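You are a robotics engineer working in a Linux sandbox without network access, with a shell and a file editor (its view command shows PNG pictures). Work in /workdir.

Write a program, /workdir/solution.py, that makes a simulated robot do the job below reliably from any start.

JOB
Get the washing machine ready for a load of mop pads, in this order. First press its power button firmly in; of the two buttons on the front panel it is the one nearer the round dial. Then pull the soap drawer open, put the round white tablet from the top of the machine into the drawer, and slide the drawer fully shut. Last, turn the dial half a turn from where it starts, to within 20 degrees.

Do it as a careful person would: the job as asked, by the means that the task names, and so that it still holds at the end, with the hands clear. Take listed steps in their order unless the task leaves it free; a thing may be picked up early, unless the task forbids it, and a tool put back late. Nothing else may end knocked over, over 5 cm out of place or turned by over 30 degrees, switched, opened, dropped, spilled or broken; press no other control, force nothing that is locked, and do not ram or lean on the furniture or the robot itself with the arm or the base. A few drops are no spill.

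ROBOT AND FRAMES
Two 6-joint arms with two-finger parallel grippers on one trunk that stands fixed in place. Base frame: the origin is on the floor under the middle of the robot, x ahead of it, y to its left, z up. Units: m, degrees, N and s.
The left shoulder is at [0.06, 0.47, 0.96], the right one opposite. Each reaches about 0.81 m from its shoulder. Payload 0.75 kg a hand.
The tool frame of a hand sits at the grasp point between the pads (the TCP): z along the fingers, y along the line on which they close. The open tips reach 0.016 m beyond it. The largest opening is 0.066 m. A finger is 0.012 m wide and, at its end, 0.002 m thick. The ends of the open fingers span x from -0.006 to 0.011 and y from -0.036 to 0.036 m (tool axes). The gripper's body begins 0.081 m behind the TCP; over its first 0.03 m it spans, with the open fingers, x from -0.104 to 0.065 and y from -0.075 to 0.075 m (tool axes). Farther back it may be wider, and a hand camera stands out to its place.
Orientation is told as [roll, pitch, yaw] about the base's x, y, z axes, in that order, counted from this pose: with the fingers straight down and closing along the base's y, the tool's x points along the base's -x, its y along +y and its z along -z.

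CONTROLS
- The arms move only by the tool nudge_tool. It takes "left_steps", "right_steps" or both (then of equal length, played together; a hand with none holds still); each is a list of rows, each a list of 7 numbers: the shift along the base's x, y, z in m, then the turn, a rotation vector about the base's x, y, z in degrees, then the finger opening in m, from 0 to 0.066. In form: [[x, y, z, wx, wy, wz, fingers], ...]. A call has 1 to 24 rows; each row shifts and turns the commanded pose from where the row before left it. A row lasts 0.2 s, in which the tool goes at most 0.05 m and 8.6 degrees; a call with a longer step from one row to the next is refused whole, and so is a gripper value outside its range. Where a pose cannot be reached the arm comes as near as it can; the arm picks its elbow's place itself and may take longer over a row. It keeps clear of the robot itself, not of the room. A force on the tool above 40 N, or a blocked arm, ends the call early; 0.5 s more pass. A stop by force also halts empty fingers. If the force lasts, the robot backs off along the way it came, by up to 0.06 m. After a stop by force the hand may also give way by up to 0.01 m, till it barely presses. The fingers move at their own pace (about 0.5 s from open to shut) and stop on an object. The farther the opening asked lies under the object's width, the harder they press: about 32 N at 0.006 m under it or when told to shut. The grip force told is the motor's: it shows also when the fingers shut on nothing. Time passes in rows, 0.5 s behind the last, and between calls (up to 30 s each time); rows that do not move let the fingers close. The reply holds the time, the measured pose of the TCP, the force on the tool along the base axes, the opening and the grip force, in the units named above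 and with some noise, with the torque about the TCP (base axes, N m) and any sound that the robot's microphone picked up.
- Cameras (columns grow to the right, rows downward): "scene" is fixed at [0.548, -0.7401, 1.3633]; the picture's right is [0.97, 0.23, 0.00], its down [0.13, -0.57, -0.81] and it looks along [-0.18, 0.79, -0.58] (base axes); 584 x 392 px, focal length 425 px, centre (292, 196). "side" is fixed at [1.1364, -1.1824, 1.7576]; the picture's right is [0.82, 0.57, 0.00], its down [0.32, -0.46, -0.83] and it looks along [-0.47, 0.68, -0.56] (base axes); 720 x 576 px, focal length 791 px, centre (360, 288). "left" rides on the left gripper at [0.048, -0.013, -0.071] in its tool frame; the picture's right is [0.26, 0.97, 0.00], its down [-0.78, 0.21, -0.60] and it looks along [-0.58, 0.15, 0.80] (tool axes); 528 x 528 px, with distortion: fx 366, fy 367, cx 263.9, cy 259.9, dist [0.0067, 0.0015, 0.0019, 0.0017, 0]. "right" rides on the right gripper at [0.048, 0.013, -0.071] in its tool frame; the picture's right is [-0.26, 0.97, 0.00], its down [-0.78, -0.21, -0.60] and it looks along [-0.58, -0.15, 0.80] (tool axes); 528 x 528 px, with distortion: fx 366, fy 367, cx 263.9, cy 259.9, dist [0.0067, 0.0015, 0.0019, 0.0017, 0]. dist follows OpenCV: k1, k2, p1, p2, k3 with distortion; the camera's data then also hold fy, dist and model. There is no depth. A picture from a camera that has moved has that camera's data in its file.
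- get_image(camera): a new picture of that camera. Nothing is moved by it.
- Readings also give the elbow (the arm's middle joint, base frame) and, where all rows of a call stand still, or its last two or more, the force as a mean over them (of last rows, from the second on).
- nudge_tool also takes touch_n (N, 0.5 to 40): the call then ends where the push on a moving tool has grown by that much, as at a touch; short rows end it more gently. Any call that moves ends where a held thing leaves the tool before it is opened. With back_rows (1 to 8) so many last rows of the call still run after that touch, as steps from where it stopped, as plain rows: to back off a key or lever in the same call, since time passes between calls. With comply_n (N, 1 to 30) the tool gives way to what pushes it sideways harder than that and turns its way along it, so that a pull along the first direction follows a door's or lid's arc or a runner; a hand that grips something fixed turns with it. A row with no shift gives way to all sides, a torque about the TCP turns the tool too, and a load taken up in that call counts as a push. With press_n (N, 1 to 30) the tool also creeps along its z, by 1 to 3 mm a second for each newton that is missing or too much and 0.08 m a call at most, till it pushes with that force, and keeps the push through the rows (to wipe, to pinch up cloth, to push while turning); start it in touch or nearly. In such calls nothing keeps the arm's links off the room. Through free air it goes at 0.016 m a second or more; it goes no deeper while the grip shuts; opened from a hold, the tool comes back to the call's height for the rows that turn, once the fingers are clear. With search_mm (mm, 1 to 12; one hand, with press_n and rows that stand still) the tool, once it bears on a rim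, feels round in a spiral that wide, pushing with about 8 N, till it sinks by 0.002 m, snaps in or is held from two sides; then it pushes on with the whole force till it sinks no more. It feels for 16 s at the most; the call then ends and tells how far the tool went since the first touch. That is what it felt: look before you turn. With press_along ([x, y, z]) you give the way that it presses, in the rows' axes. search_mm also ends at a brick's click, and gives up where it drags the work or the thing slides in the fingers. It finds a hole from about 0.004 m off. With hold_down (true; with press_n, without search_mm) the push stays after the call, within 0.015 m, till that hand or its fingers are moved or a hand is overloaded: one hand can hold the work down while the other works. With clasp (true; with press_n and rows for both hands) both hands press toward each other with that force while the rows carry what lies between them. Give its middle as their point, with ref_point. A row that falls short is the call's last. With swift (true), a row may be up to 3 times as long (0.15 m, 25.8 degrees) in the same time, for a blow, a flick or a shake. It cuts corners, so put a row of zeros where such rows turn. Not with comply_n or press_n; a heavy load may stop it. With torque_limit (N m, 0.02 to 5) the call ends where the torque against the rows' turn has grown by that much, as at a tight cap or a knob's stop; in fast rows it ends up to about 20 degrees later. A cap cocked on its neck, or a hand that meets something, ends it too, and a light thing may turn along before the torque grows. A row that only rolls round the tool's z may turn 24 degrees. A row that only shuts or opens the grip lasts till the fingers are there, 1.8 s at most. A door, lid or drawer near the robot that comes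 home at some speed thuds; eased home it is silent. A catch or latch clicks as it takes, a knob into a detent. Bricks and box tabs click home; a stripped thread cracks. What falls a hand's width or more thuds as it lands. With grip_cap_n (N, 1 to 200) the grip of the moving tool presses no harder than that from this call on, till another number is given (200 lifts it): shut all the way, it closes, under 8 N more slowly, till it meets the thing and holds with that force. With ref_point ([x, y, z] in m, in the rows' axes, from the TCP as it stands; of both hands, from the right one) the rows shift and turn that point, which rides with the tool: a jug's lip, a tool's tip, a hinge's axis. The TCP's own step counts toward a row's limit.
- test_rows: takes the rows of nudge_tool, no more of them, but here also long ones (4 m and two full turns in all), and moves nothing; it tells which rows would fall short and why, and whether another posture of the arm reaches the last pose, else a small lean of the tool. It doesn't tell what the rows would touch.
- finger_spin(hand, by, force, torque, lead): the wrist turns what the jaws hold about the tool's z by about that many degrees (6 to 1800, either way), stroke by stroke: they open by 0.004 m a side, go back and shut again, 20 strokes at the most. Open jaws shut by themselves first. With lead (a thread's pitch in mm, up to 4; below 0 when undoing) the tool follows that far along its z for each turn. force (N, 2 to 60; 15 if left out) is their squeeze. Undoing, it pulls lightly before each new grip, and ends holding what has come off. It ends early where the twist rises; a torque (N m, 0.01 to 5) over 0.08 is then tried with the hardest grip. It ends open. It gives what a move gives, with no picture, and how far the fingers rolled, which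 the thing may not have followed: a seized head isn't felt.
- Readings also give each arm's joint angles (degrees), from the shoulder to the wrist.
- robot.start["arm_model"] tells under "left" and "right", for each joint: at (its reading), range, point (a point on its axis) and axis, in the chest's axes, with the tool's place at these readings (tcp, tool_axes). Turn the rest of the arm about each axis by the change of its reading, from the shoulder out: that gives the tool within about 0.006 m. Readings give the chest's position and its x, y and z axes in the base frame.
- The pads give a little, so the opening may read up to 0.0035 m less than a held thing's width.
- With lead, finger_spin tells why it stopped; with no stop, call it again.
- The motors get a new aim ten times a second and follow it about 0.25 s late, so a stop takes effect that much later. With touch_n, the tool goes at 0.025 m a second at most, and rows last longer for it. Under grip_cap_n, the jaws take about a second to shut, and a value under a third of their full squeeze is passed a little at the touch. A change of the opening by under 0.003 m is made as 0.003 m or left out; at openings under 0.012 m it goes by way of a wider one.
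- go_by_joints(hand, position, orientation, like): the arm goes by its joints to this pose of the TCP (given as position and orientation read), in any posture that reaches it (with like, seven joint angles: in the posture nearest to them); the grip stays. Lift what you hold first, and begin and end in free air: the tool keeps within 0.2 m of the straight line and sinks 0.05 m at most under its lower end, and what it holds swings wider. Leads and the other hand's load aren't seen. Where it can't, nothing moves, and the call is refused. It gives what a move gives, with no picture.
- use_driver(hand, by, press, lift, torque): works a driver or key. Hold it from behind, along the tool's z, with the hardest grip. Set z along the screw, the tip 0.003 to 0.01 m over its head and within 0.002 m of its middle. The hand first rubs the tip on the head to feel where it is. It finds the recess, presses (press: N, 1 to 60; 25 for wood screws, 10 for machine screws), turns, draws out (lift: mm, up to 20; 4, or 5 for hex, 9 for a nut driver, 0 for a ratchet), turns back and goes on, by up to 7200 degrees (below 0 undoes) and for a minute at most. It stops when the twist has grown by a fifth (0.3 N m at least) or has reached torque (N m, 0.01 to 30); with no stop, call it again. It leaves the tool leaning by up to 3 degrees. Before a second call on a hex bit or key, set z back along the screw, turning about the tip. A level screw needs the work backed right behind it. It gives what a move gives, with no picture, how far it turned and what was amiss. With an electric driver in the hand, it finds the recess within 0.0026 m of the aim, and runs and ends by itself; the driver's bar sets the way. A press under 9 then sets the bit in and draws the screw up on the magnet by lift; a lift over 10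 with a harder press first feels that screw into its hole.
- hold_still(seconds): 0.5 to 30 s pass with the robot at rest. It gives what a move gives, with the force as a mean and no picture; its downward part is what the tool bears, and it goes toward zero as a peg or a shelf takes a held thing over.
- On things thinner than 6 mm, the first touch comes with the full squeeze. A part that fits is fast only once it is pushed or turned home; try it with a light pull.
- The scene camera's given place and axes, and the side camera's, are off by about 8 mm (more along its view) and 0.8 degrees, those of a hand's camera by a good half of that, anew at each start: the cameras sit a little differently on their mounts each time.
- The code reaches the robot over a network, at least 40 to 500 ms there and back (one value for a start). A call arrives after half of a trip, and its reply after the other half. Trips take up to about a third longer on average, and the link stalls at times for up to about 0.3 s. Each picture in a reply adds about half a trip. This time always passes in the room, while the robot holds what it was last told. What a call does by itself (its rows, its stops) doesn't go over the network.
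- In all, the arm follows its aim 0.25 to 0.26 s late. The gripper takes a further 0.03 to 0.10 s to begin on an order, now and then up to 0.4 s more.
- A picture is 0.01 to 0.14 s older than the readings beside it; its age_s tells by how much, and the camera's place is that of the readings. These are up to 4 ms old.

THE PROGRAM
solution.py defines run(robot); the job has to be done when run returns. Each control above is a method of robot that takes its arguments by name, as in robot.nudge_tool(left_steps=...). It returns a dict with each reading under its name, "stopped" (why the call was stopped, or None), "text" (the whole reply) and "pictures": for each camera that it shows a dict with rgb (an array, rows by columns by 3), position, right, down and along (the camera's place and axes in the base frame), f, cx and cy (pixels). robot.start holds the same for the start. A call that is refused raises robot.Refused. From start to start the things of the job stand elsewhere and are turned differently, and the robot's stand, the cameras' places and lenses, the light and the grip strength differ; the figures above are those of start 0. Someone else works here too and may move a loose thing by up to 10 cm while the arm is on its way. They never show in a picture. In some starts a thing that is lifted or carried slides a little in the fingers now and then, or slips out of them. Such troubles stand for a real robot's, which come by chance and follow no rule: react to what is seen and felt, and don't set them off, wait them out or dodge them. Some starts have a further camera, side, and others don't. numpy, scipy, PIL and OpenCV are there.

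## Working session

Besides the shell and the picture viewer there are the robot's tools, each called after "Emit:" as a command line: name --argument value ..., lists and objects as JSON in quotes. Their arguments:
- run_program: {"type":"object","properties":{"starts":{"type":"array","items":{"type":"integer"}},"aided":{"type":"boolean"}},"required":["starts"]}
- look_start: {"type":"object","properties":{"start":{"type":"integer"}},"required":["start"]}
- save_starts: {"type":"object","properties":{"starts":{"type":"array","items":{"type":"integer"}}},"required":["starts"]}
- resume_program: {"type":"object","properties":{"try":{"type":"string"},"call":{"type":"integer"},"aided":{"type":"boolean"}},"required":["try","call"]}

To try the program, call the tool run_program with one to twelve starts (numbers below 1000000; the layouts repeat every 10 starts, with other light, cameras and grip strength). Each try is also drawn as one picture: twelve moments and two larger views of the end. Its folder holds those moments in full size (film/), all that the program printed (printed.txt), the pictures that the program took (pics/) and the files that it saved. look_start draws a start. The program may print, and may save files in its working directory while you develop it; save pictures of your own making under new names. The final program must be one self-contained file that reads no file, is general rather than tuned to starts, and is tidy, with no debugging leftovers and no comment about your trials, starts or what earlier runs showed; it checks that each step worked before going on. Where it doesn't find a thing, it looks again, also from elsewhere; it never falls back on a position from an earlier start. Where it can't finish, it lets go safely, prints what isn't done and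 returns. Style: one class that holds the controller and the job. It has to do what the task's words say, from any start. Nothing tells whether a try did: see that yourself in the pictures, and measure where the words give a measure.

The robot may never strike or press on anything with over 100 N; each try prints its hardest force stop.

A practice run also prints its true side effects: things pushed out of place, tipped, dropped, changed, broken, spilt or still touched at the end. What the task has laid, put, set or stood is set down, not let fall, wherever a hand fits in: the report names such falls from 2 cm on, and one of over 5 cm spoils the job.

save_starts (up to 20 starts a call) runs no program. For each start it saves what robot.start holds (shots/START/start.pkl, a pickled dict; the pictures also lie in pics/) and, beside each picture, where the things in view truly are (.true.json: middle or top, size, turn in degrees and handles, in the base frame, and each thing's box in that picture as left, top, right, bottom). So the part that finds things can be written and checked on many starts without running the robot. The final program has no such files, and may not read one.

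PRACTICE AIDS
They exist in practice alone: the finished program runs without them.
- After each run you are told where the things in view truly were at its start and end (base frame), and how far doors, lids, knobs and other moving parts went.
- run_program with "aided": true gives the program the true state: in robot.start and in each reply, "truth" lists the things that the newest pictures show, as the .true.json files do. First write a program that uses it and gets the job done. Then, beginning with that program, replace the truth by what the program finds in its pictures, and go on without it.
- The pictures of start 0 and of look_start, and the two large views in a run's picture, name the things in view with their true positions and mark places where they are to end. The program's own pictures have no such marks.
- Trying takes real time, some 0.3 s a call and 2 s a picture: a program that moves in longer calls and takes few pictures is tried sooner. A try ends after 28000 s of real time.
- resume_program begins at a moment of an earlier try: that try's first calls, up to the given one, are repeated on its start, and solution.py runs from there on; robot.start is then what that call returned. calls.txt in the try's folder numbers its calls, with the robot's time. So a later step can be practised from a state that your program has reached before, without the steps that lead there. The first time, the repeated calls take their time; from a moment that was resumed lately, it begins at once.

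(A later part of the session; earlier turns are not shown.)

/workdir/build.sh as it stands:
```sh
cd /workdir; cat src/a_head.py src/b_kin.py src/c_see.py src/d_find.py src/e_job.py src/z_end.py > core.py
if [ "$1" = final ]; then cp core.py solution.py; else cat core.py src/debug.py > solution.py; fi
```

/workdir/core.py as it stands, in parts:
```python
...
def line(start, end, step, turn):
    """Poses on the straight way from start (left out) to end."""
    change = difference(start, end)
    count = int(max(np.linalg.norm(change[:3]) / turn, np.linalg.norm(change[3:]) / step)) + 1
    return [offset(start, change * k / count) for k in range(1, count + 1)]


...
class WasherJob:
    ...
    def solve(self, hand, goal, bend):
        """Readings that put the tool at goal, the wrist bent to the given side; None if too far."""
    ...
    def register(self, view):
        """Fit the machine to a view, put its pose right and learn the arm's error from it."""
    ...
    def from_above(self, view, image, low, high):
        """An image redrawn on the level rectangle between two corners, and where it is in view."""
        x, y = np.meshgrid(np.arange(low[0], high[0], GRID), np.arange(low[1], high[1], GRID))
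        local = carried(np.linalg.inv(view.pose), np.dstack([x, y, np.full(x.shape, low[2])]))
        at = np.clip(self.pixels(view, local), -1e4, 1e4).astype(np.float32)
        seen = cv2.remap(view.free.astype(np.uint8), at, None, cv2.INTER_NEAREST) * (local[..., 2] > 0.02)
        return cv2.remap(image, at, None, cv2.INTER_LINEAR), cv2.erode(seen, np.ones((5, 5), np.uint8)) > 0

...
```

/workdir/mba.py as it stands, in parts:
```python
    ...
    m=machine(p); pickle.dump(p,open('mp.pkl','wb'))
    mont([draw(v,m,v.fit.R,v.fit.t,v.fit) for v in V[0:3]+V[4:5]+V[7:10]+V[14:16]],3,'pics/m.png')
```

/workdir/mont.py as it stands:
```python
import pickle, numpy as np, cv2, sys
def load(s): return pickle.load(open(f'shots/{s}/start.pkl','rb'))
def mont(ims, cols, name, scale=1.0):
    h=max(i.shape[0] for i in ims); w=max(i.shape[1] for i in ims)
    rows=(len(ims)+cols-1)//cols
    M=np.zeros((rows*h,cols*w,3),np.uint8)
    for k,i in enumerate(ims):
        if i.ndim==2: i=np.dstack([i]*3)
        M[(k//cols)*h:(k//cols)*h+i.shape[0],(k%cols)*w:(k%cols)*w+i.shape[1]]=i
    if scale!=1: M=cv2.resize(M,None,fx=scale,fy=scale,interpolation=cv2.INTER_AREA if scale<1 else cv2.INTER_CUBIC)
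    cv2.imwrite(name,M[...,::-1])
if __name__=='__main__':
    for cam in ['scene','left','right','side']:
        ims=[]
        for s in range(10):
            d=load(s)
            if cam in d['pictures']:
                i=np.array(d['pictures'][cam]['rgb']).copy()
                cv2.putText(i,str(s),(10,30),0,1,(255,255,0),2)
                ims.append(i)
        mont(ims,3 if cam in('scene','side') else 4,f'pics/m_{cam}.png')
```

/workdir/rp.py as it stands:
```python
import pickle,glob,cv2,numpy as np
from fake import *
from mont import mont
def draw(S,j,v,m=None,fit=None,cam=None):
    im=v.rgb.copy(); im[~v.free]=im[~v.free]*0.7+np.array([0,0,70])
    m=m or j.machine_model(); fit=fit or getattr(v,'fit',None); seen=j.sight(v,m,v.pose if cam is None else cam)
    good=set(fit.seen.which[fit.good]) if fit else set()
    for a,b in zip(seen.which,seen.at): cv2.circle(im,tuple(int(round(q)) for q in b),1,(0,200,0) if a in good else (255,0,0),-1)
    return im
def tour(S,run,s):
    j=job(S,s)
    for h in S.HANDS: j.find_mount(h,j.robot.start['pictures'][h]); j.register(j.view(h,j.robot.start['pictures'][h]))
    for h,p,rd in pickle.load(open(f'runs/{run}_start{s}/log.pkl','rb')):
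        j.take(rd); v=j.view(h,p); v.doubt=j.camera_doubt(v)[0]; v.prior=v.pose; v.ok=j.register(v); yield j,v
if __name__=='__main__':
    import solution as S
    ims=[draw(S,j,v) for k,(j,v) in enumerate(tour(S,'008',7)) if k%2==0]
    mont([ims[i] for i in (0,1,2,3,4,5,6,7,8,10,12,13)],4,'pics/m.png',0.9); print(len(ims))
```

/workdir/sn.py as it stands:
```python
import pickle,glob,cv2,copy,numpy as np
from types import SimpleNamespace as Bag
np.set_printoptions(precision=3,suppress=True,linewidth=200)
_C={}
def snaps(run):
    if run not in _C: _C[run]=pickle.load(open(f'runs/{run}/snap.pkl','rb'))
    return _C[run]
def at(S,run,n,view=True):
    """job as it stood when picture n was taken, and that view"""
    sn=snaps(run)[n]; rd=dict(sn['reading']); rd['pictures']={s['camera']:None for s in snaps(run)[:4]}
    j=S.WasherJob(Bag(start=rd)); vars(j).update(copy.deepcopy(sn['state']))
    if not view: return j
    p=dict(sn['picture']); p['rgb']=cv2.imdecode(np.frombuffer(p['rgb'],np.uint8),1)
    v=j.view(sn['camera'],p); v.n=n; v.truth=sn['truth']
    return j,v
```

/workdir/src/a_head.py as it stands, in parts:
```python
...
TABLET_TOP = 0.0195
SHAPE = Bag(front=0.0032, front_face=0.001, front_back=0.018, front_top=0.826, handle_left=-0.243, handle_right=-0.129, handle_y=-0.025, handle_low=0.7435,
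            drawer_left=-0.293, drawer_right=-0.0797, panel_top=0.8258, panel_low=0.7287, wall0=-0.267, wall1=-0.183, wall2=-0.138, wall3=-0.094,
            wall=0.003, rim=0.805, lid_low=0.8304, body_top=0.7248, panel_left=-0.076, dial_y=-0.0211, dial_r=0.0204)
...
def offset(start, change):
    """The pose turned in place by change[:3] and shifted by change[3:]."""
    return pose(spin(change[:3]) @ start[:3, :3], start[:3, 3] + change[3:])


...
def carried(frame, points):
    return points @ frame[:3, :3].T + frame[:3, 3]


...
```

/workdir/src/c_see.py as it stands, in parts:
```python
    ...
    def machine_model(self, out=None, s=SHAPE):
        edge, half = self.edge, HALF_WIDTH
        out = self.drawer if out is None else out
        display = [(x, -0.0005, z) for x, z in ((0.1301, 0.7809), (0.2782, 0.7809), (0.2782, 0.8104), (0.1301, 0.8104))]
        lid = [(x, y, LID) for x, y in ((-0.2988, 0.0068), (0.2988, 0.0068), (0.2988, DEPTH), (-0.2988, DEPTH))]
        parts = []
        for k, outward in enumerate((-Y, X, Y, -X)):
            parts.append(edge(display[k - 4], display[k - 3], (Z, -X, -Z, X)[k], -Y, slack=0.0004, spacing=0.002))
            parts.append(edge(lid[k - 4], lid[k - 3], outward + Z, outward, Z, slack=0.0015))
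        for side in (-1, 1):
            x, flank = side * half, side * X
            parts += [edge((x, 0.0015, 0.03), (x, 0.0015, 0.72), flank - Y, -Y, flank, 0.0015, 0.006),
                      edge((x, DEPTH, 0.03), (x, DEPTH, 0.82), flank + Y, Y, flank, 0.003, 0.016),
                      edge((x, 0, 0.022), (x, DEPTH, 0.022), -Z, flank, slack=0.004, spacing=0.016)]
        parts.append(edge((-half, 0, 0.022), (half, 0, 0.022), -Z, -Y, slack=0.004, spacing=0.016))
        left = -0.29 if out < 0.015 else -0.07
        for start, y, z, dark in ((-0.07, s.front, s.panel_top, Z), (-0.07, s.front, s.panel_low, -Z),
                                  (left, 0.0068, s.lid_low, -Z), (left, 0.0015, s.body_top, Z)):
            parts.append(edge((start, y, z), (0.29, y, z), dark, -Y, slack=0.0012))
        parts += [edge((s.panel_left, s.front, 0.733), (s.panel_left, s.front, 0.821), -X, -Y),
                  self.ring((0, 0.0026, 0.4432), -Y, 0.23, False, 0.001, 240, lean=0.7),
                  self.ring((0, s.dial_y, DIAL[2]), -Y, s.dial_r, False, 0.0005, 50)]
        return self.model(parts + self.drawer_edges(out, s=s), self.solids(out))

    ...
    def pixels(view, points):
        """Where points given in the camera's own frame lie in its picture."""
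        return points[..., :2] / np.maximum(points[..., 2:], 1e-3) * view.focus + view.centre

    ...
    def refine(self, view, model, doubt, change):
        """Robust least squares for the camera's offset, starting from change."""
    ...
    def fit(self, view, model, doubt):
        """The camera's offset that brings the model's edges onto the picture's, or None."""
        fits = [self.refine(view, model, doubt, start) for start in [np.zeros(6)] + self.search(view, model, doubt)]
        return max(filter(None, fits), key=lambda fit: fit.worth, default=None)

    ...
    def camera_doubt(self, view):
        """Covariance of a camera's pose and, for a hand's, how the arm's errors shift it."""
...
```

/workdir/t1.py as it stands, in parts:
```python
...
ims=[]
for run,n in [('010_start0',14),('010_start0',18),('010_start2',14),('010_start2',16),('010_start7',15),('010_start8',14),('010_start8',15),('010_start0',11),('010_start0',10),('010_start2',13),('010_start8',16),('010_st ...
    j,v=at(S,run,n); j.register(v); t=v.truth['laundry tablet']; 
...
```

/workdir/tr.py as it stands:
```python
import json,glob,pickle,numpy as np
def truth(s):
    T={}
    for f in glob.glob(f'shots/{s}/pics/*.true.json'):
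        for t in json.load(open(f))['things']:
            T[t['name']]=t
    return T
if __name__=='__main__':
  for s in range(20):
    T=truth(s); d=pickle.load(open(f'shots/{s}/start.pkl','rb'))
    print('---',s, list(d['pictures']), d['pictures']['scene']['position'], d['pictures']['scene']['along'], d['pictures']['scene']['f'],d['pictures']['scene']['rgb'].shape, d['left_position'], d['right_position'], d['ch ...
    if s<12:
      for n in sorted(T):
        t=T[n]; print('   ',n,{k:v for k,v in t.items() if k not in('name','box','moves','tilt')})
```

```bash
cd /workdir && cat mba.py | head -70; python3 - <<'EOF'
import core as S
from sn import *
from mont import mont
ims=[]
for run,n in [('010_start0',9),('010_start0',18),('010_start7',14),('010_start8',12),('010_start2',9),('010_start7',9)]:
    j,v=at(S,run,n); j.drawer=v.truth['washing machine soap drawer']['now']; j.register(v)
    S.GRID=0.0005
    im,seen=j.from_above(v,v.rgb,np.array([-0.32,-0.24,0.805]),np.array([-0.06,0.02])); im=im.copy()
    for x in np.arange(-0.3,-0.06,0.02): cv2.line(im,(int((x+0.32)/0.0005),0),(int((x+0.32)/0.0005),12),(255,0,0)); cv2.putText(im,'%d'%round(x*1000),(int((x+0.32)/0.0005)-15,24),0,0.35,(255,0,0))
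    for x in (-0.267,-0.183,-0.138,-0.094): im[::6,int((x+0.32)/0.0005)]=(0,255,0)
    ims.append(im)
mont(ims,3,'pics/m.png')
EOF
```

```text
from trk import *
from mont import load,mont
from tr import truth
import pickle,glob,sys
np.set_printoptions(precision=4,suppress=True,linewidth=200)
rng=np.random.default_rng(0)
def mframe(T):
    d=T['washing machine program dial']; n=np.round(np.array(d['axis'])); n/=np.linalg.norm(n); u=np.cross(n,[0,0,1.]); 
    return np.column_stack([u,n,[0,0,1]]),np.array([d['pivot'][0],d['pivot'][1],0])
SF=np.diag([np.radians(0.3)**2]*3+[0.0035**2]*3)
def mount(d,h):
    v=make_view(d['pictures'][h]); Rt=ori2R(d[h+'_orientation']); R=Rt.T@v.R; t=Rt.T@(v.t-d[h+'_position']); grads(v,bright(v.rgb))
    m=finger_model(d[h+'_gripper_width']); f=refine(v,m,R,t,SF,search(v,m,R,t,SF,rng,N=400)[0])
    return NS(R=f.R,t=f.t,R0=R,t0=t)
def prep(p,c,rd,mt,M,tag):
    v=make_view(p); v.tag=tag; v.cam=c
    if c in mt:
        m=mt[c]; mask_fingers(v,m.R,m.t,rd[c+'_gripper_width']); Rt=v.R@m.R0.T; v.tool=(Rt,v.t-Rt@m.t0); v.t=v.t+Rt@(m.t-m.t0); v.R=Rt@m.R; v.mt=m; v.q=rd[c+'_joint angles']; v.force=rd[c+'_contact_force']
        v.S=np.diag([np.radians(2.2)**2]*3+[0.008**2]*3)
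    else: v.S=np.diag([np.radians(0.6)**2]*3+[0.007**2]*3)
    v.M=M; v.R=M[0].T@v.R; v.t=M[0].T@(v.t-M[1]); grads(v,white(v.rgb)); v.dt=np.minimum(v.dt,255).astype(np.uint8)
    return v
def views_start(s):
    d=load(s); M=mframe(truth(s)); mt={h:mount(d,h) for h in('left','right')}
    return [prep(p,c,d,mt,M,(s,c)) for c,p in d['pictures'].items()]
def views_run(run,s,sel=None):
    d=load(s); M=mframe(truth(s)); mt={h:mount(d,h) for h in('left','right')}
    L=pickle.load(open(glob.glob(f'runs/{run}*_start{s}')[0]+'/log.pkl','rb'))
    return [prep(r['pictures'][c],c,rd,mt,M,(run,k)) for k,(c,r,rd) in enumerate(L) if c in mt and (sel is None or k in sel)]
if __name__=='__main__':
    V=views_run('002',0,range(7))+views_run('003',0)
    for s in range(10): V+=views_start(s)
    p=dict(MP); keys=[k for k in p][:25]; keys=[k for k in keys if k not in('W','dv')]
    for it in range(9):
        m=machine(p)
        for v in V:
            if it in(0,3,6): d,v.sc=search(v,m,v.R,v.t,v.S,rng)
            else: d=v.fit.d if v.fit else np.zeros(6)
            v.fit=refine(v,m,v.R,v.t,v.S,d,(12,9,7,7) if it<4 else (6,4,3))
        sd=ba(V,machine,p,keys,dict(top=0.0005,Wl=0.001))
        print({k:round(float(p[k]),4) for k in keys},np.mean([v.fit.share for v in V if v.fit]).round(3))
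    print({k:round(float(x),4) for k,x in sd.items()})
    for v in V: print(v.tag,round(v.sc,2),round(v.fit.share,2),int(v.fit.px),np.degrees(v.fit.d[:3]).round(1),(v.fit.d[3:]*1000).round(1),np.degrees(np.sqrt(np.diag(v.fit.C))[:3]).round(2),(np.sqrt(np.diag(v.fit.C))[3:]*1000).round(1))
    m=machine(p); pickle.dump(p,open('mp.pkl','wb'))
    mont([draw(v,m,v.fit.R,v.fit.t,v.fit) for v in V[0:3]+V[4:5]+V[7:10]+V[14:16]],3,'pics/m.png')
```

View /workdir/pics/m.png

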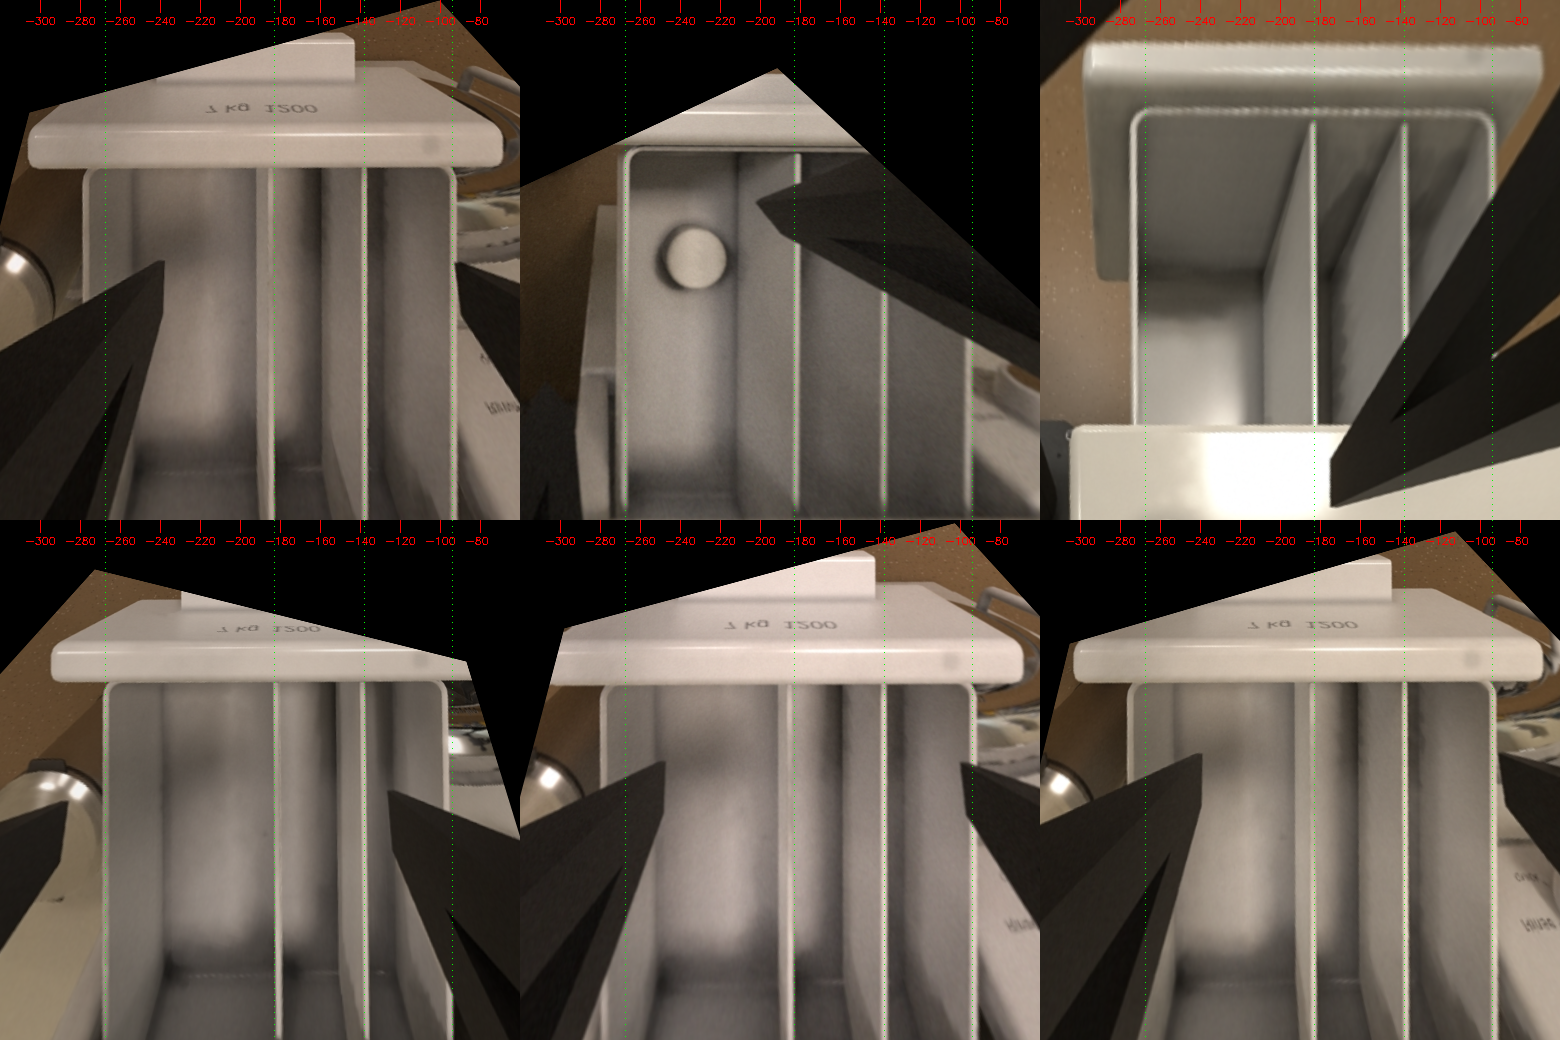

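```bash
cd /workdir && python3 - <<'EOF'
p='src/c_see.py'; s=open(p).read()
s=s.replace("display = [(x, -0.0005, z) for x, z in ((0.1301, 0.7809), (0.2782, 0.7809), (0.2782, 0.8104), (0.1301, 0.8104))]",
"display = [(x, s.dy, z) for x, z in ((s.dl, s.db), (s.dr, s.db), (s.dr, s.dt), (s.dl, s.dt))]")
open(p,'w').write(s)
p='src/a_head.py'; s=open(p).read()
s=s.replace("wall0=-0.267, wall1=-0.183, wall2=-0.138, wall3=-0.094,","wall0=-0.2745, wall1=-0.185, wall2=-0.14, wall3=-0.096, dy=-0.0005, dl=0.1301, dr=0.2782, db=0.7809, dt=0.8104,")
open(p,'w').write(s)
EOF
sh build.sh; cat > ba2.py <<'EOF'
import core as S,sys,copy
from sn import *
from rp import draw
from mont import mont
def views(runs):
    V=[]
    for run in runs:
        last=None
        for n in range(4,len(snaps(run))):
            sn=snaps(run)[n]
            if sn['camera'] not in S.HANDS: continue
            q=np.array(sn['reading'][sn['camera']+'_joint angles'])
            if any(np.abs(q-o).max()<2.5 and r==run for r,o in [(x.run,x.q) for x in V]): continue
            j,v=at(S,run,n); t=v.truth.get('washing machine soap drawer')
            v.out=max(0,t['now']) if t else j.drawer; v.j=j; v.run=run; v.q=q
            v.doubt=j.camera_doubt(v)[0]+np.diag(np.repeat([0.5,0.003],3)**2); v.distance=v.distance; V.append(v)
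    return V
if __name__=='__main__':
  V=views(sys.argv[1:]); print(len(V)); P=S.SHAPE
  keys=[k for k in vars(P) if k not in('handle_left','handle_right','drawer_left')]; p0=np.array([getattr(P,k) for k in keys])
  for it in range(6):
    H=np.eye(len(keys))/0.004**2; g=-(np.array([getattr(P,k) for k in keys])-p0)/0.004**2; sh=[]
    for v in V:
        j=v.j; m=j.machine_model(v.out); f=j.fit(v,m,v.doubt) if it in(0,2,4) or v.fit is None else j.refine(v,m,v.doubt,v.fit.change); v.fit=f
        if f is None or f.share<0.6: continue
        sh.append(f.share); B=np.linalg.inv(S.offset(v.pose,f.change)); w=f.seen.which; a0=j.pixels(v,S.carried(B,m.places[w])); D=np.zeros((len(w),len(keys)))
        for i,k in enumerate(keys):
            Q=copy.copy(P); setattr(Q,k,getattr(P,k)+1e-6); m2=j.machine_model(v.out,Q)
            if len(m2.places)==len(m.places): D[:,i]=((j.pixels(v,S.carried(B,m2.places[w]))-a0)*f.seen.normal).sum(1)/1e-6
        W=f.weight; C=(D.T*W)@f.effect
        H+=(D.T*W)@D-C@f.doubt@C.T; g+=(D.T*W)@f.miss
    d=np.linalg.solve(H,g)
    for k,x in zip(keys,d): setattr(P,k,getattr(P,k)+1.3*x)
    print(len(sh),np.mean(sh).round(3),{k:round(float(getattr(P,k)),4) for k in keys})
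  print({k:round(float(x)*1000,1) for k,x in zip(keys,np.sqrt(np.diag(np.linalg.inv(H))))})
  ims=[]
  for v in V:
    if v.out>0.1 and v.fit and v.fit.length>900:
        ims.append(draw(S,v.j,v,v.j.machine_model(v.out),v.fit,S.offset(v.pose,v.fit.change))); print(v.run,v.n,round(v.fit.share,2),v.fit.change[:3].round(1),(v.fit.change[3:]*1000).round(1))
  mont(ims[:12],4,'pics/m.png',0.75)
EOF
python3 ba2.py 010_start0 010_start2 010_start7 010_start8
```

```text
42
42 0.891 {'front': 0.004, 'front_face': -0.0004, 'front_back': 0.0166, 'front_top': 0.8245, 'handle_y': -0.0262, 'handle_low': 0.7434, 'drawer_right': -0.0797, 'panel_top': 0.8258, 'panel_low': 0.7285, 'wall0': -0.2723, 'wall1': -0.185, 'wall2': -0.1405, 'wall3': -0.0983, 'dy': -0.0013, 'dl': 0.1295, 'dr': 0.2766, 'db': 0.7812, 'dt': 0.8117, 'wall': 0.0031, 'rim': 0.8129, 'lid_low': 0.8299, 'body_top': 0.7249, 'panel_left': -0.0759, 'dial_y': -0.02, 'dial_r': 0.0207}
42 0.903 {'front': 0.0045, 'front_face': -0.0009, 'front_back': 0.0159, 'front_top': 0.8249, 'handle_y': -0.026, 'handle_low': 0.7431, 'drawer_right': -0.0799, 'panel_top': 0.826, 'panel_low': 0.7283, 'wall0': -0.2729, 'wall1': -0.1856, 'wall2': -0.1413, 'wall3': -0.0989, 'dy': -0.0009, 'dl': 0.13, 'dr': 0.2768, 'db': 0.7814, 'dt': 0.8117, 'wall': 0.0031, 'rim': 0.8138, 'lid_low': 0.8296, 'body_top': 0.7252, 'panel_left': -0.0762, 'dial_y': -0.0198, 'dial_r': 0.0207}
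42 0.926 {'front': 0.005, 'front_face': -0.0008, 'front_back': 0.0158, 'front_top': 0.8248, 'handle_y': -0.0253, 'handle_low': 0.7428, 'drawer_right': -0.08, 'panel_top': 0.8262, 'panel_low': 0.7284, 'wall0': -0.2729, 'wall1': -0.1857, 'wall2': -0.1414, 'wall3': -0.099, 'dy': -0.0002, 'dl': 0.13, 'dr': 0.2771, 'db': 0.7816, 'dt': 0.812, 'wall': 0.0031, 'rim': 0.8141, 'lid_low': 0.8295, 'body_top': 0.7256, 'panel_left': -0.0762, 'dial_y': -0.0195, 'dial_r': 0.0208}
42 0.931 {'front': 0.0051, 'front_face': -0.0009, 'front_back': 0.0157, 'front_top': 0.8247, 'handle_y': -0.0244, 'handle_low': 0.7424, 'drawer_right': -0.0801, 'panel_top': 0.8263, 'panel_low': 0.7284, 'wall0': -0.2729, 'wall1': -0.1857, 'wall2': -0.1414, 'wall3': -0.099, 'dy': 0.0001, 'dl': 0.1301, 'dr': 0.2772, 'db': 0.7817, 'dt': 0.8121, 'wall': 0.0031, 'rim': 0.814, 'lid_low': 0.8294, 'body_top': 0.7257, 'panel_left': -0.0763, 'dial_y': -0.0194, 'dial_r': 0.0208}
42 0.94 {'front': 0.0051, 'front_face': -0.0009, 'front_back': 0.0157, 'front_top': 0.8247, 'handle_y': -0.0244, 'handle_low': 0.7424, 'drawer_right': -0.0801, 'panel_top': 0.8264, 'panel_low': 0.7284, 'wall0': -0.2729, 'wall1': -0.1857, 'wall2': -0.1414, 'wall3': -0.099, 'dy': 0.0002, 'dl': 0.1301, 'dr': 0.2772, 'db': 0.7817, 'dt': 0.8122, 'wall': 0.0031, 'rim': 0.814, 'lid_low': 0.8293, 'body_top': 0.7258, 'panel_left': -0.0763, 'dial_y': -0.0194, 'dial_r': 0.0208}
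42 0.941 {'front': 0.0051, 'front_face': -0.0009, 'front_back': 0.0157, 'front_top': 0.8247, 'handle_y': -0.0244, 'handle_low': 0.7424, 'drawer_right': -0.0801, 'panel_top': 0.8264, 'panel_low': 0.7284, 'wall0': -0.2729, 'wall1': -0.1857, 'wall2': -0.1414, 'wall3': -0.099, 'dy': 0.0002, 'dl': 0.1301, 'dr': 0.2772, 'db': 0.7817, 'dt': 0.8122, 'wall': 0.0031, 'rim': 0.814, 'lid_low': 0.8293, 'body_top': 0.7258, 'panel_left': -0.0763, 'dial_y': -0.0194, 'dial_r': 0.0208}
{'front': 0.3, 'front_face': 0.6, 'front_back': 0.6, 'front_top': 0.9, 'handle_y': 0.7, 'handle_low': 0.5, 'drawer_right': 0.4, 'panel_top': 0.2, 'panel_low': 0.2, 'wall0': 0.6, 'wall1': 0.7, 'wall2': 1.0, 'wall3': 1.4, 'dy': 0.3, 'dl': 0.8, 'dr': 0.9, 'db': 0.2, 'dt': 0.2, 'wall': 0.2, 'rim': 1.6, 'lid_low': 0.2, 'body_top': 0.2, 'panel_left': 0.4, 'dial_y': 0.4, 'dial_r': 0.1}
010_start0 9 0.92 [ 1.2 -0.7 -0.1] [-0.1  0.7  2.8]
010_start0 18 0.9 [-0.2  0.7  0.1] [-0.4  0.5 -0.5]
010_start0 19 0.86 [-0.2 -0.6 -0.3] [ 3.8 -1.3  0.6]
010_start2 9 0.89 [ 0.7 -0.2  0.2] [ 1.4 -0.7  2.6]
010_start2 14 0.92 [-0.1 -0.2  0.2] [ 3.4  0.2 -2.7]
010_start7 9 0.9 [ 0.9 -0.4 -0.3] [-3.4 -1.1  2.3]
010_start7 14 0.94 [-0.8 -0.4 -0.4] [-1.2  3.4  2.6]
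010_start7 15 0.93 [-0.1 -0.2  0.1] [-0.8  2.4  1. ]
010_start7 30 0.95 [ 0.1 -0.2  0.3] [-0.4  1.6  2. ]
010_start8 9 0.94 [ 0.3  0.4 -0.2] [-1.7  0.4  1.4]
010_start8 14 0.95 [0.  0.  0.2] [-0.4  0.6 -1.5]
010_start8 15 0.91 [-0.   0.  -0.1] [-0.4  1.8  0.5]
```

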